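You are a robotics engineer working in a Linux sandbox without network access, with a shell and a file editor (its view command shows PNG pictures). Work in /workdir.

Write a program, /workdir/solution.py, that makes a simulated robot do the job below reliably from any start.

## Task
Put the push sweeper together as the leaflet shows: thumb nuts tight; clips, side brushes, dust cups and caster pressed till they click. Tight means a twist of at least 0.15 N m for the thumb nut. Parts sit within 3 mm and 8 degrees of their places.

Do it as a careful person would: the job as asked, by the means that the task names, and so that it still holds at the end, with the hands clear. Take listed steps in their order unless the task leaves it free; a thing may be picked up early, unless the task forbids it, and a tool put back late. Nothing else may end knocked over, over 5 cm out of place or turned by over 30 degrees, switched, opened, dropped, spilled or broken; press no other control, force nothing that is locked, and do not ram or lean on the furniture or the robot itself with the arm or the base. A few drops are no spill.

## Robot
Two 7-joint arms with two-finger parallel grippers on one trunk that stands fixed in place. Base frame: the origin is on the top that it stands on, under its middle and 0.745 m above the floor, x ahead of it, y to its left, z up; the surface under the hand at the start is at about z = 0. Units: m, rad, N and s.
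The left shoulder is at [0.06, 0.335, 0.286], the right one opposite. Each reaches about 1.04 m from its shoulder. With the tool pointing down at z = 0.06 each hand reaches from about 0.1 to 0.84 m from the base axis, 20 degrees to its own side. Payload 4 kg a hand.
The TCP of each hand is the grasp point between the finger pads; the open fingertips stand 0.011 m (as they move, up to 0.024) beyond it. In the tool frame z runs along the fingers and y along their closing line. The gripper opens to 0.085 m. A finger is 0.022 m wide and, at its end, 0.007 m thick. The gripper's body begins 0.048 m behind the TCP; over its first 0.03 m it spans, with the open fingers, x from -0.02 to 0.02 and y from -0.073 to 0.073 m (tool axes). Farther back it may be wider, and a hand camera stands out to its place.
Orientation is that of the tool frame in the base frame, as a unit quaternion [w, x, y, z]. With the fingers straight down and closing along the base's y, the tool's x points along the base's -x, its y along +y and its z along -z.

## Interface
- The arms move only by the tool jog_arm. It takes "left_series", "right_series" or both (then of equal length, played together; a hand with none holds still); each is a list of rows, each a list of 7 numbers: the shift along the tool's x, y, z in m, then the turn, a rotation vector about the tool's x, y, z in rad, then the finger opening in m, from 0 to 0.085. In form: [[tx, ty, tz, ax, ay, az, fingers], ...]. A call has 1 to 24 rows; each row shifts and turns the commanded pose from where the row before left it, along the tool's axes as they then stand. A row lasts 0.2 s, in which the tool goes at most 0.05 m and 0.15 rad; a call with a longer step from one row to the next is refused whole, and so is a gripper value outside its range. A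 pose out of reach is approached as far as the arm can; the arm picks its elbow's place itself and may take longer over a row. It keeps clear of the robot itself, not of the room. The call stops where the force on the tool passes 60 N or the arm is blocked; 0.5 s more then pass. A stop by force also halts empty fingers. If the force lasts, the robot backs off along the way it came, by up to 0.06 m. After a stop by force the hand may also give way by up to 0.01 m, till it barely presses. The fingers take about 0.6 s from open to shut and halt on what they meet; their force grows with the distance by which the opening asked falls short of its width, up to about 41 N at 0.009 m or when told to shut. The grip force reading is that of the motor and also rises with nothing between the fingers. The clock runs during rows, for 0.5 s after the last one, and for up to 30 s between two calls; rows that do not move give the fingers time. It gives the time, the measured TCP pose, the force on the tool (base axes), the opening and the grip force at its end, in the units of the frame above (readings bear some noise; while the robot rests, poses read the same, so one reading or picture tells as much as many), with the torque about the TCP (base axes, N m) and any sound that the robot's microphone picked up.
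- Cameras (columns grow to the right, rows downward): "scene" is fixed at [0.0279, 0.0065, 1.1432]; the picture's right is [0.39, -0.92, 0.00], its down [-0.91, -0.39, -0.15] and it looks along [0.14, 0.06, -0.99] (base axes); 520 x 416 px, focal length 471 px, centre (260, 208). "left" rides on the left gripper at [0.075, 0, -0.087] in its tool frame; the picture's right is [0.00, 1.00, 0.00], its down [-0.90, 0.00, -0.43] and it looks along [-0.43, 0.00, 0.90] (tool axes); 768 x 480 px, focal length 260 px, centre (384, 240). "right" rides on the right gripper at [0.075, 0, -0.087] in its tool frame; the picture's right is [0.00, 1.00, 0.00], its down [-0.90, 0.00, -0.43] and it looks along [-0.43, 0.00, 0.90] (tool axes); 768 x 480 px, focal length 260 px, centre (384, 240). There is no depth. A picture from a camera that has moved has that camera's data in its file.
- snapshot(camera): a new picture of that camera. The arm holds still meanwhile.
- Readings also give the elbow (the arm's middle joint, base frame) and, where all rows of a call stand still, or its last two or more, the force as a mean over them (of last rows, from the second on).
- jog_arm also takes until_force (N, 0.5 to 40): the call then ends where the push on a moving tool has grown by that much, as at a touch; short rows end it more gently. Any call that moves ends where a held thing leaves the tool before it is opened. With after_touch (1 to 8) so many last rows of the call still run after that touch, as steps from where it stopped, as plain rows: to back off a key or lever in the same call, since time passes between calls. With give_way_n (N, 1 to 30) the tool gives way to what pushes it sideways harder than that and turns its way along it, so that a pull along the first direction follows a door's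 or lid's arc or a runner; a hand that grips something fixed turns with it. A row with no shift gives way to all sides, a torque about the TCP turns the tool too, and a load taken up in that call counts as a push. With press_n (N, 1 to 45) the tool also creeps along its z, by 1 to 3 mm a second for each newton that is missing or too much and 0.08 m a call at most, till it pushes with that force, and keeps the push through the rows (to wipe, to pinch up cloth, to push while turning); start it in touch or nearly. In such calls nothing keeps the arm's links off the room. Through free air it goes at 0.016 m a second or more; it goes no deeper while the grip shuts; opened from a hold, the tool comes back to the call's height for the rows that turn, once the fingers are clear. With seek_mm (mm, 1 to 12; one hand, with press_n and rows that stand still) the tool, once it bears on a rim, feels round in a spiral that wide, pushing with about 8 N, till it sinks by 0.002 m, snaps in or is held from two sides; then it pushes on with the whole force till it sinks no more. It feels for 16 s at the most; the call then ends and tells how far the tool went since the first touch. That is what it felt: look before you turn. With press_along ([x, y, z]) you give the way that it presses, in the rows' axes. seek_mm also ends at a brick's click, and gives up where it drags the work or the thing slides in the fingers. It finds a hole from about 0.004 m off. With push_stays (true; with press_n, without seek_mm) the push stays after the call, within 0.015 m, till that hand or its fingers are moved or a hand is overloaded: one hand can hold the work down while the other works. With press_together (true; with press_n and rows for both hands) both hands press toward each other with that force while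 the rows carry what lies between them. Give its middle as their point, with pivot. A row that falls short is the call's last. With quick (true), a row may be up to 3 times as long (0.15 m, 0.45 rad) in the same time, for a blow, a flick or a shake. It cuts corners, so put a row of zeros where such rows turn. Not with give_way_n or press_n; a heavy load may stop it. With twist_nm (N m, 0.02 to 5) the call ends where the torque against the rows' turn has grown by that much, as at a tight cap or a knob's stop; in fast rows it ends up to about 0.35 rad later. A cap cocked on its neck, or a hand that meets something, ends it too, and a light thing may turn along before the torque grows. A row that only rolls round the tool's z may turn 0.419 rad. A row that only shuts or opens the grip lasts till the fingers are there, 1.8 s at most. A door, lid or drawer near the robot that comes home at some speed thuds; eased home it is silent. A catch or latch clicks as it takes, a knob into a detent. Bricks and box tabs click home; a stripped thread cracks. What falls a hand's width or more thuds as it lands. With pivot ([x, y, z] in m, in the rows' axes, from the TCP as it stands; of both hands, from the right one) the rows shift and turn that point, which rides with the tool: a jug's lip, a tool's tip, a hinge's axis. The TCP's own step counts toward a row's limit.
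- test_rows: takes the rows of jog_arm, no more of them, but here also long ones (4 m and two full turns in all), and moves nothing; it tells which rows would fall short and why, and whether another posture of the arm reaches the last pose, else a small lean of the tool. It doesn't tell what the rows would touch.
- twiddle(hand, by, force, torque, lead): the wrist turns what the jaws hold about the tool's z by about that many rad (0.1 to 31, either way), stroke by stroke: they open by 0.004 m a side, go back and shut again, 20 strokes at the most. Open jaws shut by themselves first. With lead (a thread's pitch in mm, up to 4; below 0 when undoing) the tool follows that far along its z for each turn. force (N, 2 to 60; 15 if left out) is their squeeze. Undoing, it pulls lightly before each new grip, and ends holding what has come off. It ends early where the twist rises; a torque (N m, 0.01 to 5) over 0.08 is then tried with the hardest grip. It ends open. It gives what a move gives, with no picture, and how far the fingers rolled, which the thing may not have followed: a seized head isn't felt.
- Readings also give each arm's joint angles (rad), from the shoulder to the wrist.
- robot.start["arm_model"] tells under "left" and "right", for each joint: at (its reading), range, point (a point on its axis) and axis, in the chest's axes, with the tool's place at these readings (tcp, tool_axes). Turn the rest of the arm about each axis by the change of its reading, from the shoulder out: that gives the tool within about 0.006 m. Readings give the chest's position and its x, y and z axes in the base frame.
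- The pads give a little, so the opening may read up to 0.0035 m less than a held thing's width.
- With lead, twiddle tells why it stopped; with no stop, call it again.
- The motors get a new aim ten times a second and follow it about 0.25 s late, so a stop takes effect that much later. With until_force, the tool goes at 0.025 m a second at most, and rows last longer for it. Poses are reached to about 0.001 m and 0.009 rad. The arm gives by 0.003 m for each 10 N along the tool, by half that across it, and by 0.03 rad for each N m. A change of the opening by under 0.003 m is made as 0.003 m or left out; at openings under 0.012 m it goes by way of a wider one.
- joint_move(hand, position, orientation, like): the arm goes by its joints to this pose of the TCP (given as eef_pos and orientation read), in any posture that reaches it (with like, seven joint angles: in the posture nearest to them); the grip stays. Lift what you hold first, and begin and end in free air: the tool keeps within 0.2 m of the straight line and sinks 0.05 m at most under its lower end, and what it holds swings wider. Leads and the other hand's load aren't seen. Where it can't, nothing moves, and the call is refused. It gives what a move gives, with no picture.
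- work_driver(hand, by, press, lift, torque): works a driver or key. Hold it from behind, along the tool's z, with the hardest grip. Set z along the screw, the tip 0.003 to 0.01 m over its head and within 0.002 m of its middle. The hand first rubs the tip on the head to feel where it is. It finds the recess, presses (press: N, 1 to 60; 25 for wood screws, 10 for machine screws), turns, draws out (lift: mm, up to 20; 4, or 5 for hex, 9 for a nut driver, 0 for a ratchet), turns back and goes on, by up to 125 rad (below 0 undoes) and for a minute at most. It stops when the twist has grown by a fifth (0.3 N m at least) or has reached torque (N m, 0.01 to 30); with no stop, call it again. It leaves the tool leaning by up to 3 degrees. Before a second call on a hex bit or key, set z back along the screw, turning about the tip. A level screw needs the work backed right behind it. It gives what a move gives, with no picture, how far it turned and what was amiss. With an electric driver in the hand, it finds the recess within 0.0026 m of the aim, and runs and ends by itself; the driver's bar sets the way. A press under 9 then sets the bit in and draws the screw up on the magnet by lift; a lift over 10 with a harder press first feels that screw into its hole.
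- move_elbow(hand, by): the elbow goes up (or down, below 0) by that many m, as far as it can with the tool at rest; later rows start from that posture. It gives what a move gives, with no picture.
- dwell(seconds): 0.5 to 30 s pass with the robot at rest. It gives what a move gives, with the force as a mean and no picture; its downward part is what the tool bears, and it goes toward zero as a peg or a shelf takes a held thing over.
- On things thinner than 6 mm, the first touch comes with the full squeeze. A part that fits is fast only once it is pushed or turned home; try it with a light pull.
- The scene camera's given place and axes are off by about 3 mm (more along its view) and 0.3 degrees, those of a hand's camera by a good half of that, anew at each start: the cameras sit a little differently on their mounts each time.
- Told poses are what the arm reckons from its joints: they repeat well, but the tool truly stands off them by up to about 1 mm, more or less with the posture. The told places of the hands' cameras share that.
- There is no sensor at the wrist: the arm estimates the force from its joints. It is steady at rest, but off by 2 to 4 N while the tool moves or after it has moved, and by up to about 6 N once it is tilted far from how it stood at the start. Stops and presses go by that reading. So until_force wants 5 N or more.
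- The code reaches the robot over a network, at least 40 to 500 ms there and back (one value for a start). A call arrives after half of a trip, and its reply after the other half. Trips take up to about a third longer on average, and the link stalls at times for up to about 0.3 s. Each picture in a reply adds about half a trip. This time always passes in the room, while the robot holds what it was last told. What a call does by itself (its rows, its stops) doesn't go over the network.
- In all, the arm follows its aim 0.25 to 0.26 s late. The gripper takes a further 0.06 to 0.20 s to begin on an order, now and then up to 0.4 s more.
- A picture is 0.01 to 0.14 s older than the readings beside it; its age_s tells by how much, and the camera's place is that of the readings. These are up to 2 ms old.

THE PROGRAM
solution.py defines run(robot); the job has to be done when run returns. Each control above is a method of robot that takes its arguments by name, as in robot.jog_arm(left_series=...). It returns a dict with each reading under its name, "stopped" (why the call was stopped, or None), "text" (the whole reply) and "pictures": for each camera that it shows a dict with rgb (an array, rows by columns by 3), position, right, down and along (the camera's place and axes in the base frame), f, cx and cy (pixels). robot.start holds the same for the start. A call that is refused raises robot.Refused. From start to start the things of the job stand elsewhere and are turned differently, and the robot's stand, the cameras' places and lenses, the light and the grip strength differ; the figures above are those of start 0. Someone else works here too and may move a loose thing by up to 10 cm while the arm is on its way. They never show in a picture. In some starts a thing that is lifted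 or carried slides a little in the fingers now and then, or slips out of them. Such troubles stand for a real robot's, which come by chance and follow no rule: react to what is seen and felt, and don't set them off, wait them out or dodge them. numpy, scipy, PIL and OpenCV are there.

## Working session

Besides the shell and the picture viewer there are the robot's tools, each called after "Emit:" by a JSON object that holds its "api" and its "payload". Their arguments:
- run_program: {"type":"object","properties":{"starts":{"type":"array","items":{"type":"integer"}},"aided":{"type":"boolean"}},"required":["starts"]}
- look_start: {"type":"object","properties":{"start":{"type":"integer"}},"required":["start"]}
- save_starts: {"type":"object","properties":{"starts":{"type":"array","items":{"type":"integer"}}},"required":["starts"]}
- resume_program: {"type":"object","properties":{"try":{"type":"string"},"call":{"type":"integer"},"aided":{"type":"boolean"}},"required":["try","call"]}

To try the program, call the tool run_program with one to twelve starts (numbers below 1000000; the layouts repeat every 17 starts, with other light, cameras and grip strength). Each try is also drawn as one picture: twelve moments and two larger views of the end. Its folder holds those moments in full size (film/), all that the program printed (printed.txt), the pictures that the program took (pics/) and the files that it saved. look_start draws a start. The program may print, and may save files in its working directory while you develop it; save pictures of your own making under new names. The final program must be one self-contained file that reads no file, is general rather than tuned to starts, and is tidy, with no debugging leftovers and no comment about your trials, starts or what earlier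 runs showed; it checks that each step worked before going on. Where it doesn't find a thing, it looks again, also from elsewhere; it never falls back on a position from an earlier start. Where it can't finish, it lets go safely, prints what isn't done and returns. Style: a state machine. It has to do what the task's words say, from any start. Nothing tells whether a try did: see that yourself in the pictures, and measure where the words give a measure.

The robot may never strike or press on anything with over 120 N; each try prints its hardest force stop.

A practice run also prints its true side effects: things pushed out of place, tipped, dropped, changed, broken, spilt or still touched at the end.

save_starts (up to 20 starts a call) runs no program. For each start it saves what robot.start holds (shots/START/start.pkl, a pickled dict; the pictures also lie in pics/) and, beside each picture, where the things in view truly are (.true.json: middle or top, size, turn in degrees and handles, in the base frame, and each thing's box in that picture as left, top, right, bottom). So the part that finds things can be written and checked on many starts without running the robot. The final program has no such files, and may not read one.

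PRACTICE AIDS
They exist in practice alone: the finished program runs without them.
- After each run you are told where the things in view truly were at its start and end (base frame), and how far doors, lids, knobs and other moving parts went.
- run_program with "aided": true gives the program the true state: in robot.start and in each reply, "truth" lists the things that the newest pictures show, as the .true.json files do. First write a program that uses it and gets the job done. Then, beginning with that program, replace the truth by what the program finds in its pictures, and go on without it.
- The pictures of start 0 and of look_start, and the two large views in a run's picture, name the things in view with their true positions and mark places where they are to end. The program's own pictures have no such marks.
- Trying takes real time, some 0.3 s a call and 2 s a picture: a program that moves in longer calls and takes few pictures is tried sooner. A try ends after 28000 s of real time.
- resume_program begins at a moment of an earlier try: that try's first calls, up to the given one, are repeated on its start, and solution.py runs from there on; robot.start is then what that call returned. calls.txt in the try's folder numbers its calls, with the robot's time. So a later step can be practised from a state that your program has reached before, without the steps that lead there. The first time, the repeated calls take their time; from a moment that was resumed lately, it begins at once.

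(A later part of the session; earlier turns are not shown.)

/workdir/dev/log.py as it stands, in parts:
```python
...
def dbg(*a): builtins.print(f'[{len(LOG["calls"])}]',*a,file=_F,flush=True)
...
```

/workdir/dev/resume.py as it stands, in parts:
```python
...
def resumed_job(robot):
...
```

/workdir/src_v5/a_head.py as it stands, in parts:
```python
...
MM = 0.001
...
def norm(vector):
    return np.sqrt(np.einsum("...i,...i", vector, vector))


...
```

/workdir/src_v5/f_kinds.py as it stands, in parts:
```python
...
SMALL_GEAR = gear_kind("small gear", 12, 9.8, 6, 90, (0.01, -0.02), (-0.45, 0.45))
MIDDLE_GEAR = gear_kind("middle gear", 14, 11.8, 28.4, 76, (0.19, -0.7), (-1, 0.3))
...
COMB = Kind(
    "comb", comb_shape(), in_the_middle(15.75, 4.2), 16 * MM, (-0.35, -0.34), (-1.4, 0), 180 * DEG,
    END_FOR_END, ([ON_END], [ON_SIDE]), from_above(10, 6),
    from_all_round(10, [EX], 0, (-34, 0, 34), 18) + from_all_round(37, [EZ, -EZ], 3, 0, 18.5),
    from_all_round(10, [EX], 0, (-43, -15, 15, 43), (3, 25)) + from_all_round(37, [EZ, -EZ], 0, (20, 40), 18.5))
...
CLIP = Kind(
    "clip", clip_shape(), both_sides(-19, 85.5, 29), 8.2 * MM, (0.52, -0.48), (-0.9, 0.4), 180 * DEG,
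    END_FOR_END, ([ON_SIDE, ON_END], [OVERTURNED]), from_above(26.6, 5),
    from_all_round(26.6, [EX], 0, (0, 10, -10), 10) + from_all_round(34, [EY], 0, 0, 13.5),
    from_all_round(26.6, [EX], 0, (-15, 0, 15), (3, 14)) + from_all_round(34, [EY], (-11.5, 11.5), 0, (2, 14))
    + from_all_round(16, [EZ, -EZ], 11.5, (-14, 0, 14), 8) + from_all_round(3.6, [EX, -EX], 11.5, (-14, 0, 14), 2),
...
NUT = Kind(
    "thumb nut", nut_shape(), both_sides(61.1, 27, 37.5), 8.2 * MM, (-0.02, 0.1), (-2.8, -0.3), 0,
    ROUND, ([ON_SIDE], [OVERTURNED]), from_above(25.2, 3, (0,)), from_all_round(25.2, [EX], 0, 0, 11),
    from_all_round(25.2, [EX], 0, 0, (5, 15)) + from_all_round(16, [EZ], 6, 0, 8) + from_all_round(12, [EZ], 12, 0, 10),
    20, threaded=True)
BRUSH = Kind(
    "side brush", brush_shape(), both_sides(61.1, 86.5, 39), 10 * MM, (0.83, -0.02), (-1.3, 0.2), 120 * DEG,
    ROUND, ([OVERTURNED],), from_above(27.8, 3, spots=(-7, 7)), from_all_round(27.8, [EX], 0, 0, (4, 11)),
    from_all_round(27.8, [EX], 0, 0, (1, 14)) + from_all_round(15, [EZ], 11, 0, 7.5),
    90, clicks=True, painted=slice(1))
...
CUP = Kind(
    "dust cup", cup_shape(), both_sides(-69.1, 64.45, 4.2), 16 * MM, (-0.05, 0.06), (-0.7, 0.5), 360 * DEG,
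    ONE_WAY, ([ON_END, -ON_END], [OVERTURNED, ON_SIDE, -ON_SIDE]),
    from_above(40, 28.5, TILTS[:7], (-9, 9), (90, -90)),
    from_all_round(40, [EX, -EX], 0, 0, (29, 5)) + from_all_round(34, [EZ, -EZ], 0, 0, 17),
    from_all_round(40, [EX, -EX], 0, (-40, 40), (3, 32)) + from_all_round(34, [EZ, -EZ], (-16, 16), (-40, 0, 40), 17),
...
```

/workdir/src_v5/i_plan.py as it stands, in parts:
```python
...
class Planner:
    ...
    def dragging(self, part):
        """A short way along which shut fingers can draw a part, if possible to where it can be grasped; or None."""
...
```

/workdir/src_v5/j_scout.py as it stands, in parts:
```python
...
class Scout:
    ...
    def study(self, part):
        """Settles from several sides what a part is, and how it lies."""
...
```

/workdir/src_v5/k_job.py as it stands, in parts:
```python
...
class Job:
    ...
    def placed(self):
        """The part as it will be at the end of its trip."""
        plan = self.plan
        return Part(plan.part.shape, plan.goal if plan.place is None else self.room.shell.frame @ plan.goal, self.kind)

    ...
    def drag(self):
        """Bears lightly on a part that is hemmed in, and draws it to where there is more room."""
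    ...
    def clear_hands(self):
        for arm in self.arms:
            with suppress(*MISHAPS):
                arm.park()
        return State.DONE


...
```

```bash
cd /workdir; awk -F'[][]' '$2>=410 && $2<=460' runs/035_start751695/log.txt | cut -c1-170; cat src/h_motion.py
```

```text
[413]   insert 0 gap 0.2 [-0.4 -0.1] [ 0.3 -0.6  1.9]
[413] RELEASE 1034.6
[416] CHECK 1040.2
[417]   placed wheel 1 [0.67 0.67] [-0.05  0.23  0.15] [-0.6  0.1  0.4]
[417]   colour 81 0.99
[417] RECORD 1040.2
[417] CHOOSE 1040.2
[417] PLAN clip right 0.39 [-0.019  0.086  0.029] [ 0.495 -0.37   0.008] w 26.6 lean 0 0
[417] APPROACH 1040.2
[419]   notice ['clip0.81', 'side br0.74', 'thumb n0.87']
[419]   seen 0.81 True [-0.66  0.13  0.  ] [ 0. -0.  0.]
[419] GRASP 1049.2
[421]   close 0.79 [-0.    0.15 -0.07] [-0. -0. -0.]
[430]   width 0.0 missed [ 0.19 -0.43 -0.12] [ 0.1 -0.3  0.1] [ 0.6 -1.2  2.7]
[430] !! GRASP: the fingers don't find the clip as it was seen
[430] RECOVER 1066.2
[434]   missed clip [ 0.494 -0.371  0.008] 0.3
[434]   notice ['clip0.77', 'side br0.75', 'thumb n0.87']
[434] CHOOSE 1072.6
[434] SEARCH 1072.6
[440]   located clip 0.76 [ 0.547 -0.383  0.007] up [ 0.005 -0.003  1.   ] 
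[440] CHOOSE 1092.3
[440] PLAN clip right 0.43 [-0.019  0.086  0.029] [ 0.547 -0.383  0.007] w 26.6 lean 0 0
[440] APPROACH 1092.3
[442]   notice ['clip0.79', 'thumb n0.87']
[442]   seen 0.79 True [0. 0. 0.] [0. 0. 0.]
[442] GRASP 1097.8
[444]   close 0.79 [ 0.06  0.17 -0.04] [-0.   0.  -0.4]
[453]   width 27.4 missed [-0.22  0.21 -0.55] [-0.  -0.   0.1] [ 1.5 -0.1  2.5]
[454] ALIGN 1117.0
[456]   load 0.72 0.72 [-0.   0.1  0.1] 1.1 27.0 
[456]   seat [0.13 0.28 0.3 ] [ 0.   0.2 -0. ]
[458]   load 0.83 0.83 [ 0.  -0.   0.4] 0.3 27.0 
[458]   shell 0.5 0.54 [ 0.1   0.11 -0.1 ] [-0.1  0.1 -0. ]
[458]   seat [-0.16 -0.21 -0.31] [-0.1  0.   0. ]
[458] INSERT 1124.6


# ---------------------------------------------------------------- moving the arms

TUCKED = (-0.2, 0, 2.3, 0, 1.04)        # the angles of the middle joints with which an arm swings past the pole


class Setback(Exception):
    """A step did not go as planned; the job takes stock and tries again."""


class Slip(Setback):
    """A part has left the fingers."""


class NoView(Setback):
    """No camera can be brought to where it would see a spot."""


class Refusal(Setback):
    """The robot has refused a call."""


MISHAPS = (Setback, ArithmeticError, LookupError, ValueError, QhullError, cv2.error)     # with those of the reckoning


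class Room:
    """Where it is safe to move. Walls are not seen: they are taken to stand clear of everything that is."""

    WAYS = circle(1, sides=48)
    WALL_GAP = 0.016            # by which the bounds lie inside the walls, at the least

    def __init__(self):
        self.bounds = np.full(len(self.WAYS), -math.inf)
        self.hoped = 0.0                    # room beyond the bounds that a trip counts on; the arm feels its way there
        self.walled = np.zeros(len(self.WAYS), bool)        # the ways in which a wall has been felt
        self.shell = self.leaflet = None
        self.parts, self.stands = [], []
        self.open_places = {kind: list(kind.places) for kind in KINDS}
        self.on_table = np.zeros((0, 2))
        self.heard_click = False

    @property
    def wanted(self):
        """The kinds that are still to be fitted, in the leaflet's order."""
        return [kind for kind in KINDS if self.open_places[kind]]

    @property
    def loose(self):
        return [part for part in self.parts if not part.fitted]

    @property
    def contents(self):
        """The parts that have been fitted, in the shell's frame."""
        return [part for part in self.parts if part.fitted]

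    @property
    def fitted(self):
        """The same in the room's."""
        return [part.at(self.shell.frame @ part.frame) for part in self.contents]

    def extents(self, centres, radii):
        """How far a set of balls reaches in each of the ways."""
        return (np.atleast_2d(centres)[..., :2] @ self.WAYS.T + np.reshape(radii, (-1, 1))).max(-2)

    def widen(self, centres, radii):
        self.bounds = np.maximum(self.bounds, self.extents(centres, radii))

    def hope_only_for(self, extents):
        self.hoped = np.clip(extents.max(0) + 0.02 - self.bounds, 0, self.hoped)

    def wall_gap(self, points):
        return (self.bounds + self.hoped - points[..., :2] @ self.WAYS.T).min(-1)

    def inland(self, points):
        """How far the points lie inside what is known to be table."""
        hull = ConvexHull(self.on_table).equations
        return -(points[:, :2] @ hull[:, :2].T + hull[:, 2]).max(1)

    def is_in_shell(self, point, margin=MM):
        return Thing(SHELL_BULK, self.shell.frame).distance(point[None] * (1, 1, 0))[0] < margin

    def meets_stand(self, part):
        """Whether a part may be leaning on a stand other than its own."""
        return not part.stand and any(stand.distance(part.corners).min() < MM for stand in self.stands)

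    def fixtures(self):
        return [POLE] + [self.leaflet] * (self.leaflet is not None)

    def lying_about(self):
        """The loose parts that there is good reason to believe in, and their stands."""
        parts = [part for part in self.loose if part.is_sure or part.evidence > 0.2]
        return parts + [part.stand for part in parts if part.stand and part.is_sure] + self.stands

    def clutter(self):
        """The shell as a block, and the parts that lie about."""
        return self.lying_about() + ([Thing(SHELL_BULK, self.shell.frame)] if self.shell else [])

    def obstacles(self, but=None):
        """All that is on the table, in its true shape."""
        return [thing for thing in self.lying_about() if thing is not but] + [self.shell] + self.fitted


class Arm:
    """One arm with its gripper and camera."""

    def __init__(self, robot, side, room):
        self.robot, self.side, self.room = robot, side, room
        self.chain = Chain(robot.start, side)
        self.reading, self.other = robot.start, None
        self.mount, self.calibrated = np.eye(4), False
        self.camera_offsets = []                        # of the camera's told place from where the tool's puts it
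        self.aim, self.grip = self.tool, FULL_OPEN      # what the arm and the fingers were last told
        self.load = None                                # the part in the fingers, in the tool's frame
        self.parked, self.trail = False, []             # the postures by which it last travelled
        self.chance = np.random.default_rng(0)

    # ---- readings

    @property
    def tool(self):
        w, x, y, z = self.reading[self.side + "_orientation"]
        return pose(self.reading[self.side + "_eef_pos"], Rotation.from_quat([x, y, z, w]).as_matrix())

    @property
    def posture(self):
        return np.array(self.reading[self.side + "_joint angles"], float)

    @property
    def opening(self):
        return float(np.clip(self.reading[self.side + "_width"], 0, FULL_OPEN))

    @property
    def force(self):
        return np.array(self.reading[self.side + "_wrist_force"], float)

    @property
    def twist(self):
        """The torque that holds the tool back from rolling forward."""
        return -float(self.tool[:3, 2] @ self.reading[self.side + "_moment"])

    @property
    def level_axes(self):
        """Along the pads, across them and upward."""
        across = self.tool[:3, 1]
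        up = unit(EZ - across * across[2])
        return np.c_[np.cross(across, up), across, up]

    @property
    def carried(self):
        return self.load.at(self.tool @ self.load.frame)

    def call(self, control, aim=None, **arguments):
        """Works a control; aim is the pose that it leaves the arm with, where that is known."""
        try:
            reply = getattr(self.robot, control)(**arguments)
        except self.robot.Refused as refusal:
            raise Refusal(f"{control} was refused: {refusal}") from refusal
        self.reading = self.other.reading = {**self.reading, **reply}
        self.aim = self.tool if aim is None or reply["stopped"] else aim
        self.room.heard_click |= bool(re.search("heard:.*(snap|click)", reply["text"]))
        if self.load and ("left the tool" in str(reply["stopped"]) or self.opening < 2 * MM):
            load, self.load = self.load, None
            raise Slip(f"the {load.kind.name} has slipped out")
        return reply

    # ---- the body as an obstacle

    def body(self):
        return self.chain.limbs(self.posture) + [Thing(hand_shape(round(self.opening / MM)), self.tool)]

    def blockers(self, posture, tool, opening, with_other=True):
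        """What may stand in the way of this hand's camera."""
        own = [Thing(hand_shape(round(opening / MM)), tool), self.chain.limbs(posture)[0], self.chain.column()]
        return own + [self.other.chain.column()] + self.other.body() * with_other + self.room.fixtures()

    def view_of(self, picture):
        """A view whose place is reckoned as the tool's is, so that the two are off in the same way."""
        self.camera_offsets.append(picture["position"] - apply(self.tool, CAMERA[:3, 3]))
        picture = {**picture, "position": picture["position"] - np.mean(self.camera_offsets, 0)}
        return View(picture, self.mount, self.blockers(self.posture, self.tool, self.opening))

    def look(self):
        return self.view_of(self.call("snapshot", self.aim, camera=self.side)["pictures"][self.side])

    def clearance(self, postures, opening, things, load=None, with_other=True):
        """For each posture: the gaps to the walls, to the robot and fixtures, to these things and to the table."""
        centres, radii = self.chain.beads(postures, opening)
        if load is not None:
            tools = self.chain.forward(postures)[1]
            points = apply(load.frame, load.shape.points[::1 + len(load.shape.points) // 60])
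            centres = np.concatenate([centres, points @ tools[:, :3, :3].transpose(0, 2, 1) + tools[:, None, :3, 3]], 1)
            radii = np.r_[radii, np.zeros(len(points))]

        def gap(obstacles, first=0):
            points = centres[:, first:].reshape(-1, 3)
            least = np.min([t.distance(points, 0.09) for t in obstacles] or [np.ones(len(points))], 0)
            return (least.reshape(len(postures), -1) - radii[first:]).min(1)

        upper, hand = slice(0, Chain.UPPER_BEADS), slice(Chain.LIMB_BEADS, None)
        folded = norm(centres[:, upper, None] - centres[:, None, hand]) - radii[upper, None] - radii[hand]
        other = [self.other.chain.column()] + (self.other.bulk() if with_other else [self.other.chain.raised_arm()])
        robot = np.min([folded.min((1, 2)), gap([self.chain.column()], Chain.UPPER_BEADS),
                        gap(other + self.room.fixtures())], 0)
        walls, table = (self.room.wall_gap(centres) - radii).min(1), (centres[..., 2] - radii).min(1)
        return np.c_[walls, robot, gap(things, Chain.LIMB_BEADS), table]

    def extents(self, postures):
        return self.room.extents(*self.chain.beads(postures, self.opening))

    def bulk(self):
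        return self.chain.limbs(self.posture) + [Thing(HAND_BULK, self.tool)]

    def margins(self, postures, with_other=True, daring=0.0):
        """By how much each of these gaps is wide enough to pass. Anything may have been moved under a low hand."""
        opening = self.opening if self.load else max(self.opening, self.grip)
        gaps = self.clearance(postures, opening, self.room.clutter(), self.load, with_other)
        return gaps - (0, 0.015, 0.012, 0.05) + np.multiply((2, 1, 0.5, 0.5), daring)

    def has_room(self, postures):
        """Whether each posture is clear of everything but the other arm."""
        return self.margins(postures, with_other=False).min(1) > 0

    def strain(self, tools, opening, things):
        """How near each pose comes to the joints' limits and to obstacles; infinite where it can't be taken."""
        postures, slack = self.chain.solve(tools)
        cost, reached = np.full(len(tools), math.inf), slack > 0.05
        if reached.any():
            walls, robot, *below = self.clearance(postures[reached], opening, things, with_other=False).T
            gaps = np.array([(slack[reached] - 0.05) / 0.25, (walls + 0.012) / 0.05,
                             (robot - 0.009) / 0.03, np.minimum(*below) / 0.004])
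            nearness = np.maximum(1 - gaps, 0) ** 2
            cost[reached] = np.where(gaps.min(0) > 0, np.array([0.3, 1, 1, 1]) @ nearness, math.inf)
        return cost + 0.4 * norm((tools[:, :3, 3] - self.chain.shoulder)[:, :2]) ** 2

    # ---- long moves, by the joints

    def postures_about(self, middle, count, radii, heights, tilt):
        """Postures, and their poses, with the tool more or less downward, drawn from all round a point."""
        draw = self.chance.uniform
        heading, yaw, out = draw(-math.pi, math.pi, count), draw(-math.pi, math.pi, count), draw(*radii, count)
        tools = np.tile(np.eye(4), (count, 1, 1))
        tools[:, :3, :3] = Rotation.from_euler("ZY", np.c_[yaw, draw(-tilt, tilt, count)]).as_matrix() @ DOWN
        tools[:, :2, 3] = middle[:2] + np.c_[out * np.cos(heading), out * np.sin(heading)]
        tools[:, 2, 3] = draw(*heights, count)
        postures, slack = self.chain.solve(tools)
        return postures[slack > 0.1], tools[slack > 0.1]

    def route(self, goal, daring, power):
        """Postures that lead to the goal by straight moves of the joints, or None; shorter ones at a higher power."""
        ends = np.array([self.posture, goal])
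        needed = np.minimum(self.margins(ends, daring=daring).min(0) - (0.002, 0.002, 0.002, 0.008), 0)

        def span(a, b):
            return norm((b - a) * (0.5, 0.6, 0.4, 0.5, 0.25, 0.25, 0.12))

        def are_clear(postures):
            return (self.margins(postures, daring=daring) >= needed).all(1)

        def is_free(a, b):
            return all(are_clear(np.linspace(a, b, 3 + int(span(a, b) / step))).all() for step in (0.08, 0.012))

        if is_free(*ends):
            return [goal]
        stops = self.stops_near(ends, 40 * power ** 2)
        stops = stops[are_clear(stops)]
        stops = np.vstack([ends, stops[np.argsort(span(ends[0], stops) + span(stops, goal))[:150 * power]]])
        lengths, known = (span(stops[:, None], stops) + 0.1) ** power, {}
        while len(known) < 250 * power ** 2:
            before, path = dijkstra(lengths, indices=1, return_predecessors=True)[1], [0]
            if before[0] < 0:
                break
            while path[-1] != 1:
                path.append(before[path[-1]])
            for a, b in zip(path, path[1:]):
                if (a, b) not in known:
                    known[a, b] = known[b, a] = is_free(stops[a], stops[b])
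                    lengths[a, b] = lengths[b, a] = 0.5 * lengths[a, b] * known[a, b]
                if not known[a, b]:
                    break
            else:
                kept = [0]
                for k in range(1, len(path) - 1):
                    kept += [path[k]] * (not is_free(stops[kept[-1]], stops[path[k + 1]]))
                return [*stops[kept[1:]], goal]
        return None

    def find_route(self, goal):
        """Tries with wide margins, then with narrow ones, then through space that has yet to be felt."""
        room, hoped = self.room, self.room.hoped
        for beyond, daring in ((0, 0), (0, 0.006), (0, 0.012), (0.03, 0.012), (0.06, 0.012)):
            room.hoped = np.maximum(hoped, beyond * ~room.walled)
            route = self.route(goal, daring, 1) or self.route(goal, daring, 2)
            room.hoped = hoped
            if route:
                return route
        raise Setback(f"the {self.side} arm finds no free way")

    def stops_near(self, ends, count):
        """Postures by way of which the arm may get from one end to the other."""
        above = [shifted(tool, EZ * up) for tool in self.chain.forward(ends)[1] for up in (0.02, 0.06, 0.15)]
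        raised, slack = self.chain.solve(np.array(above))
        upright = ends * (1, 0.15, 1, 1, 1, 1, 1)
        untwisted = upright + upright[:, [2]] * (1, 0, -1, 0, 0, 0, 0)
        tucked = np.array([(heading, *TUCKED, roll) for heading, roll in np.linspace(*ends[:, [0, 6]], 6)])
        scattered = np.repeat([*ends, *(ends + tucked[[0, -1]]) / 2], [count, count, count // 4, count // 4], 0)
        stops = np.vstack([upright, untwisted, raised[slack > 0], tucked, *self.trail,
                           scattered + self.chance.normal(0, 0.25, scattered.shape) * (1, 1, 0, 1, 1, 1, 1),
                           self.postures_about(self.chain.shoulder, 600, (0.15, 0.6), (0.1, 0.5), 0.4)[0]])
        return stops[((stops > self.chain.limits[:, 0] + 0.05) & (stops < self.chain.limits[:, 1] - 0.05)).all(1)]

    def legs(self, start, end):
        """Splits a move of the joints until the tool keeps near the straight line in each leg."""
        path = self.chain.forward(np.linspace(start, end, 9))[1][:, :3, 3]
        strays = norm(path - np.linspace(path[0], path[-1], 9)).max() > 0.12
        sinks = path[:, 2].min() < min(path[0, 2], path[-1, 2]) - 0.025
        middle = (start + end) / 2
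        return self.legs(start, middle) + self.legs(middle, end) if strays or sinks else [end]

    def swing(self, posture, tool):
        """One leg of a long move; where the robot refuses it, rows follow the same path."""
        x, y, z, w = Rotation.from_matrix(tool[:3, :3]).as_quat().tolist()
        try:
            stopped = self.call("joint_move", tool, hand=self.side, position=tool[:3, 3].tolist(),
                                orientation=[w, x, y, z], like=posture.tolist())["stopped"]
        except Refusal:
            dbg('REFUSED', self.side, self.posture, posture, tool[:3, 3], 'other', self.other.posture, self.clearance(np.linspace(self.posture, posture, 9), self.opening, []))
            if np.abs(posture - self.posture).max() < 0.3:
                return self.slide(tool)
            halfway = (self.posture + posture) / 2
            self.swing(halfway, self.chain.forward(halfway[None])[1][0])
            return self.swing(posture, tool)
        if stopped:
            raise Setback(f"the {self.side} arm was {stopped}")

    def feel_way(self, posture):
        """Gains space that may hold a wall in steps so short that the wall would only be touched."""
        room, ends = self.room, self.chain.beads(np.array([self.posture, posture]), self.opening)[0]
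        path = np.linspace(self.posture, posture, 2 + int(norm(ends[1] - ends[0]).max() / MM))
        tools, bounds = self.chain.forward(path)[1], np.maximum.accumulate(self.extents(path) - room.WALL_GAP)
        for k in range(len(path)):
            gains = bounds[k] - room.bounds
            if gains.max() < 2.5 * MM:
                continue
            before = self.force
            self.swing(path[k], tools[k])
            lag, push = norm(self.tool[:3, 3] - tools[k, :3, 3]), norm(self.force - before)
            dbg('  felt', k, round(lag / MM, 1), round(push, 1), gains.max().round(4))
            if lag > 1.2 * MM and push > 6 or lag > 3 * MM or push > 10:
                room.walled |= gains > MM
                room.hoped = room.hoped * ~room.walled
                self.swing(path[max(k - 20, 0)], tools[max(k - 20, 0)])
                raise Setback(f"the {self.side} arm has touched a wall")
            room.bounds = np.maximum(room.bounds, bounds[k])

    def travel(self, tool):
        """Goes to a far pose of the tool, round whatever is in the way."""
        goal = self.chain.solve(tool[None])[0][0]
        if np.abs(goal - self.posture).max() < 0.01:
            return
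        route = self.find_route(goal)
        self.parked, self.trail = False, [self.posture] + route
        legs = [leg for a, b in zip(self.trail, route) for leg in self.legs(a, b)]
        for leg, frame in zip(legs, [*self.chain.forward(np.array(legs))[1][:-1], tool]):
            self.feel_way(leg)
            self.swing(leg, frame)

    def park(self, tools=()):
        """Folds the arm up high, out of the way of the other one and of these poses of its tool."""
        postures = self.other.chain.solve(np.reshape(tools, (-1, 4, 4)))[0] if len(tools) else self.other.posture[None]
        if len(tools) > 1:
            postures = np.linspace(postures[0], postures[-1], 7)
        centres, radii = self.other.chain.beads(postures, FULL_OPEN)

        def room_left(posture, tool):
            bulk = self.chain.limbs(posture) + [Thing(HAND_BULK, tool)]
            return min((thing.distance(centres.reshape(-1, 3), 0.2).reshape(len(postures), -1) - radii).min()
                       for thing in bulk)

        if self.parked and room_left(self.posture, self.tool) > 0.05:
            return
        headings = np.sign(self.chain.shoulder[1]) * np.arange(-165, 166, 15) * DEG
        spots = np.array([flat_pose(*self.chain.shoulder[:2], heading) @ pose((0.23, 0, 0.5), turn(EZ * math.pi) @ DOWN)
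                          for heading in headings])
        stands = self.chain.solve(spots)[0]
        merits = [10 * min(margin, 0) + min(room_left(posture, tool), 0.12) - 0.01 * abs(heading - 0.1 * headings[-1])
                  for margin, posture, tool, heading in zip(self.margins(stands).min(1), stands, spots, headings)]
        self.travel(spots[np.argmax(merits)])
        self.parked = True

    # ---- short moves, along straight lines

    def jog(self, rows, **options):
        aim = self.aim
        for row in rows:
            aim = aim @ pose(row[:3], turn(row[3:]))
        series = {self.side + "_series": [[*map(float, row), self.grip] for row in rows]}
        self.parked = False
        return self.call("jog_arm", None if "press_n" in options else aim, **series, **options)

    def step(self, target, pace):
        """Tells the tool to go straight to a pose, by so much in each row."""
        shift, spin = apply(inverse(self.aim), target[:3, 3]), turn_of(inverse(self.aim) @ target)
        count = int(np.clip(math.ceil(max(norm(shift) / pace, norm(spin) / 0.14)), 1, 24))
        stopped = self.jog([np.r_[turn(-spin * k / count) @ shift, spin] / count for k in range(count)])["stopped"]
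        if stopped:
            raise Setback(f"the {self.side} arm was {stopped}")

    def slide(self, target, pace=0.012):
        """Goes straight to a pose, through free air."""
        self.step(target, pace)
        if norm(self.tool[:3, 3] - target[:3, 3]) > 2 * MM:         # after a push, the arm's own aim lies elsewhere
            self.aim = self.tool
            self.step(target, pace)
        if norm(self.tool[:3, 3] - target[:3, 3]) > 5 * MM:
            self.aim = self.tool
            raise Setback(f"the {self.side} hand falls short of its aim")

    def draw_in(self, reach):
        """Raises the hand over all things, and brings it within this reach of its shoulder."""
        out = (self.aim[:3, 3] - self.chain.shoulder) * (1, 1, 0)
        self.slide(shifted(self.aim, EZ * (0.38 - self.aim[2, 3]) - unit(out) * max(norm(out) - reach, 0)), 0.03)

    def sink(self, target, up=EZ):
        """Comes down to a pose in short steps, as far as nothing is in the way; tells whether it got there."""
        unloaded, depth = self.force, (self.aim[:3, 3] - target[:3, 3]) @ up
        for height in np.linspace(depth, 0, max(math.ceil(depth / (3.8 * MM)), 1) + 1)[1:]:
            self.step(shifted(target, up * height), 2 * MM)
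            lag = (self.tool[:3, 3] - self.aim[:3, 3]) @ up
            if lag > 1.3 * MM and (self.force - unloaded) @ up > 3.5 or lag > 3.5 * MM:
                dbg('    blocked', round(lag / MM, 1), self.force - unloaded, 'to go', round(norm(target[:3, 3] - self.tool[:3, 3]) / MM, 1))
                self.step(shifted(self.aim, up * lag), 2 * MM)
                return False
        return True

    def push_down(self, force, rows=np.zeros((10, 6)), **options):
        return self.jog(rows, press_n=force, press_along=(-self.aim[2, :3]).tolist(), **options)

    def roll(self, angle, pace, lead=0.0, **options):
        """Turns the tool about its z by so much in each row, following a thread; tells whether it was stopped."""
        count = math.ceil(abs(angle) / pace)
        row = np.r_[EZ * lead / math.tau, EZ] * angle / count
        return bool(self.jog([row] * count, **options)["stopped"])

        self.grip = float(np.clip(opening, 0, FULL_OPEN))
        if abs(self.opening - self.grip) > 1.5 * MM:
            self.jog(np.zeros((1, 6)))

    def can_open_wide(self, posture):
        return self.clearance(posture[None], FULL_OPEN, [], with_other=False)[0, 1] > 0.014

    def open_wide(self):
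        """Opens an empty hand fully, unless the robot's own body is in the way."""
        if not self.load and self.can_open_wide(self.posture):
            self.set_grip(FULL_OPEN)
```

```bash
cd /workdir; cat dev/resume.py dev/build.py; grep -n '!!\|DRAG\|bearing \|dragged\|RECORD' runs/033_start113380/log.txt | head -70 | cut -c1-150
```

```text
import json as _json
class _Rb:
    def __init__(s,robot,start): s.r=robot;s.start=start
    def __getattr__(s,k): return getattr(s.r,k)
def resumed_job(robot):
    run_,n=RESUME;log=pickle.load(open(f'/workdir/runs/{run_}/log.pkl','rb'))
    reading=dict(log['start'])
    for c,a,r in log['calls'][:n]: reading.update(r)
    LOG['start']=log['start'];LOG['calls']+=log['calls'][:n]
    job=Job(_Rb(robot,reading));room=job.room;K={k.name:k for k in KINDS}
    e=next(e for e in log['views'] if e['n']>n)
    room.shell,room.leaflet=Thing(SHELL,e['shell']),Thing(LEAFLET,e['leaflet'])
    room.parts=[Part(K[k].shape,f,K[k],*t) for k,f,*t in e['parts']]
    room.bounds,room.on_table=e['bounds'],e['on_table'];room.stands=[Thing(K[k].stand,f) for k,f in e['stands']]
    for k in KINDS: room.open_places[k]=[p for p in k.places if not any(q.fitted and q.kind is k and norm(q.frame[:3,3]-p[:3,3])<0.005 for q in room.parts)]
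    for a in job.arms:
        vs=[v for v in log['views'] if v['side']==a.side and v['n']<=e['n']]
        a.mount,a.calibrated=[v for v in log['views'] if v['side']==a.side][-1]['mount'],True
        def T(r,s=a.side): w,x,y,z=r[s+'_orientation'];return pose(r[s+'_eef_pos'],Rotation.from_quat([x,y,z,w]).as_matrix())
        a.camera_offsets=[np.array(v['pos'])-apply(T(v['reading']),CAMERA[:3,3]) for v in vs]
        a.grip=a.opening
    job.scout.surroundings=LEAST_ROOM
    return job
def _run(robot): resumed_job(robot).run(State.CHOOSE)
import sys,glob,re
parts=sorted(glob.glob('/workdir/src/*.py'))
def source(extra=()):
    s=''.join(open(p).read() for p in parts)
    if not extra: s='\n'.join(l for l in s.split('\n') if not (l.strip().startswith('dbg(') or l.endswith('# dbg')));s=re.sub(r'\n{4,}','\n\n\n',s)
    return s+''.join('\n\n'+(open('/workdir/dev/'+e).read() if e.endswith('.py') else 'RESUME=(%r,%s)\n'%tuple(e.split(':'))+open('/workdir/dev/resume.py').read()) for e in extra)
if __name__=='__main__': open('/workdir/solution.py','w').write(source(sys.argv[1:]))
12:[126] !! GRASP: the fingers met something on their way to the small gear
26:[150] !! GRASP: the fingers met something on their way to the small gear
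40:[174] !! GRASP: the fingers met something on their way to the small gear
54:[199] !! GRASP: the fingers met something on their way to the small gear
68:[223] !! GRASP: the fingers met something on their way to the small gear
76:[233] DRAG 718.6
77:[240]   bearing [1.1 0.1 1.4] [0.13 0.49 1.15] [ 0.1 -0.2 -0. ] [ 0.002 -0.008  0.   ]
78:[241]   dragged [ 0.5 -0.5  5.6] [-0.47  0.38  0.25] [ 0.1 -0.2 -0. ]
89:[251] DRAG 796.3
90:[258]   bearing [-0.7  0.2  0.9] [ 0.   -0.34  1.14] [ 0.  -0.1 -0.1] [-0.006 -0.008  0.   ]
91:[259]   dragged [-0.2 -0.6  5.9] [-1.16 -0.52  0.14] [ 0.1 -0.3 -0.1]
97:[268] DRAG 859.5
98:[275]   bearing [ 0.8 -0.4  1.7] [0.11 0.04 1.16] [0.2 0.3 0.2] [-0.007 -0.01   0.   ]
99:[276]   dragged [ 0.1 -0.9  5.3] [ 1.04  0.95 -0.04] [0.  0.3 0.2]
105:[284] DRAG 914.9
106:[291]   bearing [ 0.3  0.2 -1.3] [ 0.09 -0.39  2.78] [ 0.  -0.1 -0. ] [ 0.007 -0.01   0.   ]
107:[292]   dragged [ 0.3 -0.6 -2.5] [ 0.21 -0.17  2.45] [ 0.  -0.1 -0. ]
113:[300] DRAG 971.9
114:[307]   bearing [-0.5 -0.7 -1.5] [ 0.07 -0.21  2.22] [-0.2  0.   0.2] [ 0.007 -0.01   0.   ]
115:[308]   dragged [ 0.6 -0.2 -1.6] [ 0.16 -0.39  2.  ] [-0.2  0.1  0.2]
126:[318] DRAG 1044.1
127:[325]   bearing [ 0.2  0.1 -0.8] [-0.42 -0.15  2.56] [0.1 0.1 0.1] [ 0.007 -0.01   0.   ]
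128:[326]   dragged [-1.4  0.7 -2.1] [-0.54  0.24  1.93] [0.1 0.1 0.1]
134:[334] DRAG 1093.8
135:[341]   bearing [-0.3  0.2 -1.4] [0.22 0.06 2.11] [-0.1  0.1  0.1] [ 0.002 -0.01   0.   ]
136:[342]   dragged [-1.1 -0.6 -2.3] [-0.62  0.07  2.76] [-0.1  0.1  0.1]
142:[350] DRAG 1143.2
143:[357]   bearing [ 0.5 -1.1 -0.3] [ 0.57 -0.19  2.33] [ 0.1 -0.1 -0.2] [ 0.007 -0.01   0.   ]
144:[358]   dragged [-0.4 -1.1 -0.9] [0.38 0.05 2.06] [ 0.1 -0.1 -0.2]
150:[366] DRAG 1205.8
151:[373]   bearing [ 0.5 -0.3 -0.8] [ 0.05 -0.31  2.11] [0.1 0.  0.1] [ 0.002 -0.01   0.   ]
152:[374]   dragged [ 0.4 -1.1 -1.5] [-0.   -0.29  1.8 ] [0.1 0.  0.1]
158:[383] DRAG 1267.7
159:[390]   bearing [-0.1 -0.8 -1.5] [ 0.09 -0.17  2.28] [0.2 0.  0.1] [-0.002 -0.01   0.   ]
160:[391]   dragged [-1.   0.8 -1.7] [0.05 0.29 2.19] [0.2 0.  0.1]
186:[407] DRAG 1385.1
187:[414]   bearing [ 0.1 -1.6 -1.9] [-0.09  0.06  2.75] [ 0.1 -0.1  0.2] [ 0.01  -0.002  0.   ]
188:[415]   dragged [-0.6 -1.3 -0.5] [-0.21  0.2   2.32] [ 0.1 -0.1  0.2]
194:[424] DRAG 1443.5
195:[431]   bearing [-0.3 -0.1  0.3] [-0.09 -0.    2.49] [-0.1  0.1 -0. ] [ 0.008 -0.006  0.   ]
196:[432]   dragged [-0.2 -1.  -1.1] [0.34 0.73 2.42] [-0.1  0.1 -0. ]
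202:[440] DRAG 1489.6
203:[447]   bearing [-0.7 -1.2 -0.4] [-0.31  0.06  2.07] [-0. -0. -0.] [ 0.007 -0.01   0.   ]
204:[448]   dragged [-0.9 -0.8 -0.6] [-0.19 -0.4   1.99] [-0. -0. -0.]
210:[457] DRAG 1551.8
211:[464]   bearing [-0.7 -2.7  1.9] [-0.37  0.06  1.32] [-0.   0.1  0.2] [ 0.007 -0.01   0.   ]
212:[465]   dragged [-1.  -0.5 -1.6] [-0.54 -0.31  1.59] [-0.   0.1  0.2]
218:[473] DRAG 1600.5
219:[480]   bearing [ 0.  -1.9 -0.7] [0.56 0.19 2.57] [0.3 0.1 0. ] [-0.004 -0.007  0.   ]
220:[481]   dragged [ 0.8 -1.8 -1. ] [ 0.44 -0.04  1.27] [0.3 0.1 0. ]
226:[489] DRAG 1650.6
227:[496]   bearing [ 0.7 -1.6  0.1] [-1.   -0.03  2.54] [-0.   0.2  0.1] [ 0.007 -0.01   0.   ]
228:[497]   dragged [-0.7 -0.3  4.4] [-1.1  -0.1   1.81] [ 0.   0.1 -0. ]
240:[519] !! GRASP: the fingers met something on their way to the small gear
248:[529] DRAG 1759.4
249:[536]   bearing [-0.9 -1.  -0.7] [0.8  0.07 1.93] [ 0.1 -0.1  0.1] [-0.008 -0.012  0.   ]
250:[537]   dragged [-0.1 -1.1 -0.7] [ 0.61 -0.01  1.66] [ 0.1 -0.1  0.1]
256:[545] DRAG 1807.7
257:[552]   bearing [-1.8 -1.  -0.3] [1.06 0.15 2.35] [-0.   0.  -0.1] [-0.001 -0.006  0.   ]
258:[553]   dragged [-1.4  0.   1.2] [0.89 0.37 1.57] [-0.   0.1 -0. ]
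324:[662] RECORD 2100.0
344:[692] RECORD 2153.5
381:[755] RECORD 2255.9
405:[795] RECORD 2326.2
425:[824] RECORD 2369.8
447:[853] RECORD 2412.9
469:[882] RECORD 2469.8
505:[970] RECORD 2574.4
525:[1002] RECORD 2616.4
547:[1030] RECORD 2663.9
```

```bash
cd /workdir; python dev/build.py log.py 032_start113380:102; tail -3 solution.py
```

```text
    job.scout.surroundings=LEAST_ROOM
    return job
def _run(robot): resumed_job(robot).run(State.CHOOSE)
```

Emit:
{"api": "resume_program", "payload": {"try": "032_start113380", "call": 102}}

```text
start 113380: the program ran to its end; ended at 2523 s after 1293 calls; force stops 0; side effects: none; picture: runs/036_start113380/film.png
truly, at the start (base frame, m): sweeper shell middle [0.25, 0.113, 0.023], turned -91.0 degrees; small gear middle [0.063, 0.151, 0.01], turned 68.0 degrees; middle gear middle [0.371, 0.456, 0.01], turned -64.0 degrees; large gear middle [0.119, 0.492, 0.019], turned 19.0 degrees; sweeper wheel middle [0.395, -0.231, 0.033], turned -88.0 degrees; small gear middle [0.166, -0.095, 0.01], turned 4.0 degrees; middle gear middle [0.094, -0.003, 0.01], turned 85.0 degrees; large gear middle [0.026, -0.148, 0.019], turned -26.0 degrees; sweeper wheel middle [0.395, -0.283, 0.033], turned -88.0 degrees; brush roller middle [0.392, -0.124, 0.033], turned -88.0 degrees; lint comb middle [0.345, 0.612, 0.019], turned 40.0 degrees; gear cover middle [0.4, 0.1, 0.013], turned -90.0 degrees; axle clip middle [0.006, 0.251, 0.008], turned -75.0 degrees; dust cup middle [0.148, 0.616, 0.017], turned 22.0 degrees; thumb nut middle [0.335, 0.392, 0.008], turned -107.0 degrees; side brush middle [0.333, 0.307, 0.009], turned 1.0 degrees
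truly, at the end (base frame, m): sweeper shell middle [0.265, 0.12, 0.023], turned -92.0 degrees; small gear middle [0.275, 0.21, 0.021], turned -93.0 degrees; middle gear middle [0.291, 0.043, 0.021], turned 42.0 degrees; large gear middle [0.323, 0.032, 0.03], turned -87.0 degrees; sweeper wheel middle [0.251, 0.232, 0.031], turned -92.0 degrees; small gear middle [0.268, 0.03, 0.021], turned -119.0 degrees; middle gear middle [0.297, 0.195, 0.021], turned 32.0 degrees; large gear middle [0.33, 0.205, 0.03], turned 142.0 degrees; sweeper wheel middle [0.242, 0.01, 0.031], turned -92.0 degrees; brush roller middle [0.246, 0.121, 0.031], turned 88.0 degrees; lint comb middle [0.281, 0.119, 0.023], turned 88.0 degrees; gear cover middle [0.327, 0.118, 0.034], turned 88.0 degrees; axle clip middle [0.25, 0.206, 0.037], turned 88.0 degrees; dust cup middle [0.194, 0.059, 0.021], turned -92.0 degrees; thumb nut middle [0.328, 0.145, 0.045], turned 168.0 degrees; side brush middle [0.328, 0.213, 0.047], turned 13.0 degrees
1 msgs: the sweeper is put together cpu 234
```

```bash
cd /workdir; head -60 runs/036_start113380/log.txt | cut -c1-170; grep -c . runs/036_start113380/log.txt; grep -n '!!\|DRAG' runs/036_start113380/log.txt; head -14 runs/033_start113380/log.txt | cut -c1-170
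```

```text
[102] CHOOSE 319.2
[102] SEARCH 319.2
[110]   located small gear 0.67 [0.261 0.186 0.015] up [-0.623  0.652 -0.432] askew
[110] CHOOSE 344.2
[110] PLAN small gear left 10.36 staged [0.261 0.186 0.015] w 8.0 lean 40 29
[110] APPROACH 344.2
[114]   notice ['middle 0.77', 'large g0.74', 'caster0.69^']
[114]   seen 0 True [0. 0. 0.] [0. 0. 0.]
[114] GRASP 375.0
[116]   close 0.75 [0.04 0.26 0.48] [0.5 0.3 0.1]
[125]     blocked 1.7 [1.1 2.5 6.5] to go 1.7
[127]   width 7.9 missed [-0.18 -0.13  1.6 ] [-0.3  0.2  0.1] [ 0.2 -0.5  1.2]
[129] SET_ASIDE 394.9
[132]   load 0.73 0.77 [-0.   0.  -1.3] 0.5 7.7 
[132]   notice ['middle 0.85', 'large g0.74']
[141]   notice ['middle 0.83', 'large g0.77', 'dust cu0.88', 'thumb n0.87', 'small g0.65^', 'thumb n0.41^']
[141] CHOOSE 413.3
[147]   located small gear 0.63 [ 0.186 -0.087  0.011] up [-0.836  0.266 -0.48 ] 
[147] CHOOSE 438.5
[147] PLAN small gear left 6.2 staged [ 0.186 -0.087  0.011] w 25.6 lean 29 60
[147] APPROACH 438.5
[149]   notice ['large g0.74', 'dust cu0.79', 'thumb n0.90', 'small g0.60^', 'middle 0.42^']
[149]   seen 0.6 True [0. 0. 0.] [0. 0. 0.]
[149] GRASP 449.7
[151]   close 0.65 [-0.01  0.23  0.26] [ 1.3 -0.4  0.7]
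[160]   width 26.4 missed [0.07 0.02 0.36] [ 0.2 -0.1  0. ] [-0.5  0.4 -0.8]
[161] SET_ASIDE 465.5
[161] REFUSED left [ 0.909  0.635 -0.009  1.843 -0.635  0.892 -0.962] [ 0.806  1.079  0.     1.327 -0.677  1.605  2.635] [ 0.194 -0.09   0.098] other [-0.482 -0.159  0.03
 [0.133 0.037 0.958 0.073]
 [0.138 0.042 0.958 0.068]
 [0.143 0.049 0.958 0.065]
 [0.148 0.045 0.958 0.065]
 [0.152 0.041 0.958 0.064]
 [0.157 0.038 0.958 0.064]
 [0.157 0.043 0.958 0.068]
 [0.141 0.048 0.958 0.076]]
[164]   load 0.7 0.74 [ 0.  -0.1 -0.6] 3.4 26.4 
[164]   missed thumb nut [-0.111 -0.137  0.012] 0.01
[164]   notice ['middle 0.78', 'large g0.68', 'thumb n0.45^']
[173]   notice ['middle 0.76', 'large g0.70', 'small g0.79', 'thumb n0.50^']
[173] CHOOSE 493.4
[173] PLAN small gear right 0.86 [0.006 0.09  0.011] [ 0.178 -0.09   0.01 ] w 14.0 lean 0 0
[173] APPROACH 493.4
[179]   notice ['middle 0.86', 'thumb n0.94', 'small g0.71', 'wheel0.41']
[179]   seen 0.71 True [-0.14 -0.32 -0.  ] [-0.  -0.   0.4]
[179] GRASP 515.1
[181]   close 0.71 [0.36 0.28 0.02] [-0.  -0.   0.4]
[190]   width 13.9 missed [-0.61  0.08 -0.61] [-0.1 -0.1 -0.2] [0.4 0.5 1.1]
[191] ALIGN 531.6
[193]   load 0.79 0.79 [0.  0.  0.4] 0.6 13.9 
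[193]   seat [0.49 0.37 0.2 ] [0.  0.1 0.1]
[195]   load 0.8 0.79 [ 0.  -0.1  0.5] 0.3 13.9 
[195]   seat [-0.44  0.09  0.07] [-0.1  0.1 -0. ]
[195] INSERT 538.3
[201]   insert 0 gap 1.4 [0.5 0.2] [ 0.3 -0.4  0.9]
[201] RELEASE 545.8
[204] CHECK 551.1
[205]   placed small gear 1 [0.82 0.82] [ 0.15 -0.21  0.85] [ 0.4 -0.  -0.4]
[205]   colour 70 0.91
[205] RECORD 551.1
682
682:[1393] !! the sweeper is put together
[102] CHOOSE 319.2
[102] SEARCH 319.2
[110]   located small gear 0.68 [0.261 0.186 0.015] up [ 0.22  -0.876 -0.429] askew
[110] CHOOSE 344.3
[110] PLAN small gear left 10.33 staged [0.261 0.186 0.015] w 8.0 lean 39 29
[110] APPROACH 344.3
[114]   notice ['middle 0.82', 'large g0.72', 'caster0.66^']
[114]   seen 0 True [0. 0. 0.] [0. 0. 0.]
[114] GRASP 377.9
[116]   close 0.83 [ 0.06 -0.11  0.75] [-0.6  0.1 -0.6]
[125]     blocked 2.6 [1.5 1.2 7.8] to go 2.6
[126] !! GRASP: the fingers met something on their way to the small gear
[126] RECOVER 392.5
[129]   notice ['middle 0.81', 'caster0.65^', 'small g0.44^']
```

```bash
cd /workdir; grep -n 'CHOOSE' runs/035_start826158/log.txt | head -3; cat > dev/x_drag.py <<'E'
def _run(robot):
    job=resumed_job(robot);room=job.room
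    for kind in (SMALL_GEAR,MIDDLE_GEAR,COMB,CLIP,NUT,CUP,BRUSH):
        part=max((p for p in room.loose if p.kind is kind),key=lambda p:p.evidence)
        try:
            job.scout.study(part)
            part=min((p for p in room.loose if p.kind is kind),key=lambda p:norm(p.centre-part.centre))
            job.plan=job.planner.dragging(part)
            if job.plan is None: dbg('no drag',kind.name);continue
            before=part.centre;want=job.placed.centre
            job.drag()
            job.scout.study(part)
            part=min((p for p in room.loose if p.kind is kind),key=lambda p:norm(p.centre-part.centre))
            dbg('RESULT',kind.name,'wanted',((want-before)/MM).round(1),'got',((part.centre-before)/MM).round(1),part.is_upright)
        except Setback as e: dbg('RESULT',kind.name,e)
    job.clear_hands()
E
N=$(grep 'CHOOSE' runs/035_start826158/log.txt | head -1 | sed 's/^\[\([0-9]*\)\].*/\1/'); echo $N; python dev/build.py log.py 035_start826158:$N x_drag.py
```

```text
24:[42] CHOOSE 193.0
46:[70] CHOOSE 250.4
66:[104] CHOOSE 305.9
42
```

Emit:
{"api": "resume_program", "payload": {"try": "035_start826158", "call": 42}}

```text
start 826158: the program ran to its end; ended at 714 s after 188 calls; force stops 0; side effects: none; picture: runs/037_start826158/film.png
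truly, at the start (base frame, m): sweeper shell middle [0.297, -0.055, 0.023], turned -89.0 degrees; small gear middle [0.036, 0.168, 0.01], turned 11.0 degrees; large gear middle [0.17, 0.285, 0.019], turned 43.0 degrees; sweeper wheel middle [0.438, -0.375, 0.033], turned -90.0 degrees; small gear middle [0.361, -0.238, 0.01], turned -108.0 degrees; middle gear middle [0.555, -0.334, 0.01], turned -22.0 degrees; large gear middle [0.153, -0.069, 0.019], turned -108.0 degrees; sweeper wheel middle [0.436, -0.428, 0.033], turned -90.0 degrees; brush roller middle [0.439, -0.269, 0.033], turned -90.0 degrees; lint comb middle [0.359, 0.247, 0.019], turned -160.0 degrees; gear cover middle [0.45, -0.05, 0.013], turned -90.0 degrees; axle clip middle [0.228, 0.407, 0.008], turned 112.0 degrees; dust cup middle [0.416, 0.163, 0.017], turned -76.0 degrees; thumb nut middle [0.477, 0.317, 0.008], turned 43.0 degrees; side brush middle [0.336, 0.379, 0.009], turned 63.0 degrees; axle clip middle [0.264, -0.417, 0.008], turned -120.0 degrees
truly, at the end (base frame, m): sweeper shell middle [0.297, -0.055, 0.023], turned -89.0 degrees; small gear middle [0.036, 0.168, 0.01], turned 11.0 degrees; middle gear middle [0.252, 0.21, 0.01], turned 149.0 degrees; large gear middle [0.17, 0.285, 0.019], turned 43.0 degrees; sweeper wheel middle [0.438, -0.375, 0.033], turned -90.0 degrees; small gear middle [0.355, -0.248, 0.01], turned -108.0 degrees; middle gear middle [0.555, -0.334, 0.01], turned -22.0 degrees; large gear middle [0.153, -0.069, 0.019], turned -108.0 degrees; sweeper wheel middle [0.436, -0.428, 0.033], turned -90.0 degrees; brush roller middle [0.439, -0.269, 0.033], turned -90.0 degrees; lint comb middle [0.356, 0.235, 0.005], turned -160.0 degrees; gear cover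 middle [0.45, -0.05, 0.013], turned -90.0 degrees; axle clip middle [0.228, 0.407, 0.008], turned 112.0 degrees; dust cup middle [0.413, 0.147, 0.017], turned -76.0 degrees; thumb nut middle [0.477, 0.317, 0.008], turned 43.0 degrees; side brush middle [0.336, 0.379, 0.009], turned 63.0 degrees
0 msgs:  cpu 90
```

```bash
cd /workdir; grep -v 'notice\|missed' runs/037_start826158/log.txt | cut -c1-170
```

```text
[49]   located small gear 0.67 [ 0.361 -0.238  0.009] up [0.    0.003 1.   ] 
[58]     blocked 5.9 [-0.7  1.4  7.2] to go 6.0
[60]   bearing [ 0.8 -0.4 -0.5] [-0.08 -0.17 -0.83] [-0.   0.1 -0.1] [-0.013 -0.02   0.   ]
[61]   dragged [2.3 1.1 0.5] [ 0.62 -0.35 -0.73] [-0.   0.1 -0.1]
[69]   located small gear 0.69 [ 0.355 -0.248  0.01 ] up [-0.001  0.     1.   ] 
[69] RESULT small gear wanted [-13.3 -20.    0. ] got [ -6.4 -10.1   1.5] True
[75]   located middle gear 0.77 [0.252 0.21  0.01 ] up [-0.001 -0.001  1.   ] 
[82]     blocked 4.2 [-1.3  3.5 11. ] to go 4.2
[84]   bearing [0.4 2.6 1.7] [ 0.01 -0.1   0.63] [0.2 0.2 0.1] [ 0.024 -0.005  0.   ]
[85]   dragged [ 0.   2.2 -1.5] [ 1.32 -0.48  0.8 ] [0.2 0.1 0.1]
[93]   located middle gear 0.17 [0.263 0.212 0.012] up [-0.809  0.073 -0.584] 
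[93] RESULT middle gear wanted [23.5 -4.7  0. ] got [0.3 0.1 0.2] True
[99]   located comb 0.69 [0.359 0.247 0.019] up [0.002 0.002 1.   ] 
[106]     blocked 4.5 [-0.7  2.  12.4] to go 4.5
[108]   bearing [ 1.4  0.8 -0.2] [-0.26 -0.19  0.42] [0.1 0.1 0. ] [-0.005 -0.024  0.   ]
[109]   dragged [ 1.3  1.1 -3.5] [-0.09  0.04  2.02] [0. 0. 0.]
[117]   located comb 0.75 [0.356 0.235 0.005] up [-1.    -0.    -0.009] 
[117] RESULT comb wanted [ -4.7 -23.5   0. ] got [ -3.3 -11.6 -13.3] False
[126]   located clip 0.78 [ 0.264 -0.417  0.008] up [-0.007 -0.014  1.   ] 
[135]     blocked 4.7 [0.3 1.4 8.6] to go 4.8
[137]   bearing [ 0.6 -0.4  1.5] [-0.22  0.08  0.48] [-0.2 -0.  -0. ] [-0.005  0.024  0.   ]
[138]   dragged [1.5 0.4 2.2] [-0.67  0.49  0.54] [-0.3 -0.1 -0. ]
[150]   located clip 0.73 [ 0.259 -0.393  0.008] up [-0.001 -0.01   1.   ] 
[150] RESULT clip wanted [-4.7 23.5  0. ] got [-5.1 23.9  0.3] True
[158]   located thumb nut 0.61 [ 0.093 -0.129  0.009] up [ 0.001 -0.002  1.   ] 
[168]     blocked 3.0 [1.5 2.1 5.9] to go 3.0
[170]   bearing [ 0.9  1.2 -0.1] [ 0.19 -0.04  1.97] [ 0.1  0.  -0.1] [0.005 0.024 0.   ]
[171]   dragged [ 0.5  0.9 -1.8] [ 0.03 -0.03  2.71] [ 0.1 -0.1 -0.1]
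[180]   located thumb nut 0.25 [ 0.094 -0.118  0.012] up [-1.    -0.     0.001] 
[180] RESULT thumb nut wanted [ 4.7 23.5  0. ] got [-2.2  3.4 -1.4] True
[186]   located dust cup 0.71 [0.416 0.164 0.017] up [0.001 0.001 1.   ] 
[193]     blocked 4.5 [-3.   0.7 10.4] to go 4.5
[195]   bearing [-0.3 -1.1  0.6] [-0.45  0.13  0.35] [-0.2 -0.   0. ] [-0.005 -0.024  0.   ]
[196]   dragged [0.6 2.1 0.1] [ 0.62 -0.43  0.35] [-0.2  0.1  0. ]
[204]   located dust cup 0.76 [0.413 0.147 0.017] up [-0.002  0.004  1.   ] 
[204] RESULT dust cup wanted [ -4.7 -23.5   0. ] got [ -3.3 -16.7   0.2] True
[211]   located side brush 0.62 [ 0.17  -0.39   0.007] up [-0.003 -0.004  1.   ] 
[218]     blocked 4.4 [ 1.5  0.2 12.3] to go 4.4
[220]   bearing [ 0.2 -0.4  0.2] [ 0.17 -0.12  0.52] [ 0.   0.1 -0. ] [-0.013  0.02   0.   ]
[221]   dragged [-0.2 -1.4 -1.5] [0.1  0.58 0.56] [ 0.   0.1 -0. ]
[229]   located side brush 0.65 [ 0.163 -0.378  0.009] up [ 0.001 -0.     1.   ] 
[229] RESULT side brush wanted [-13.3  20.    0. ] got [-6.7 11.7  2.5] True
```

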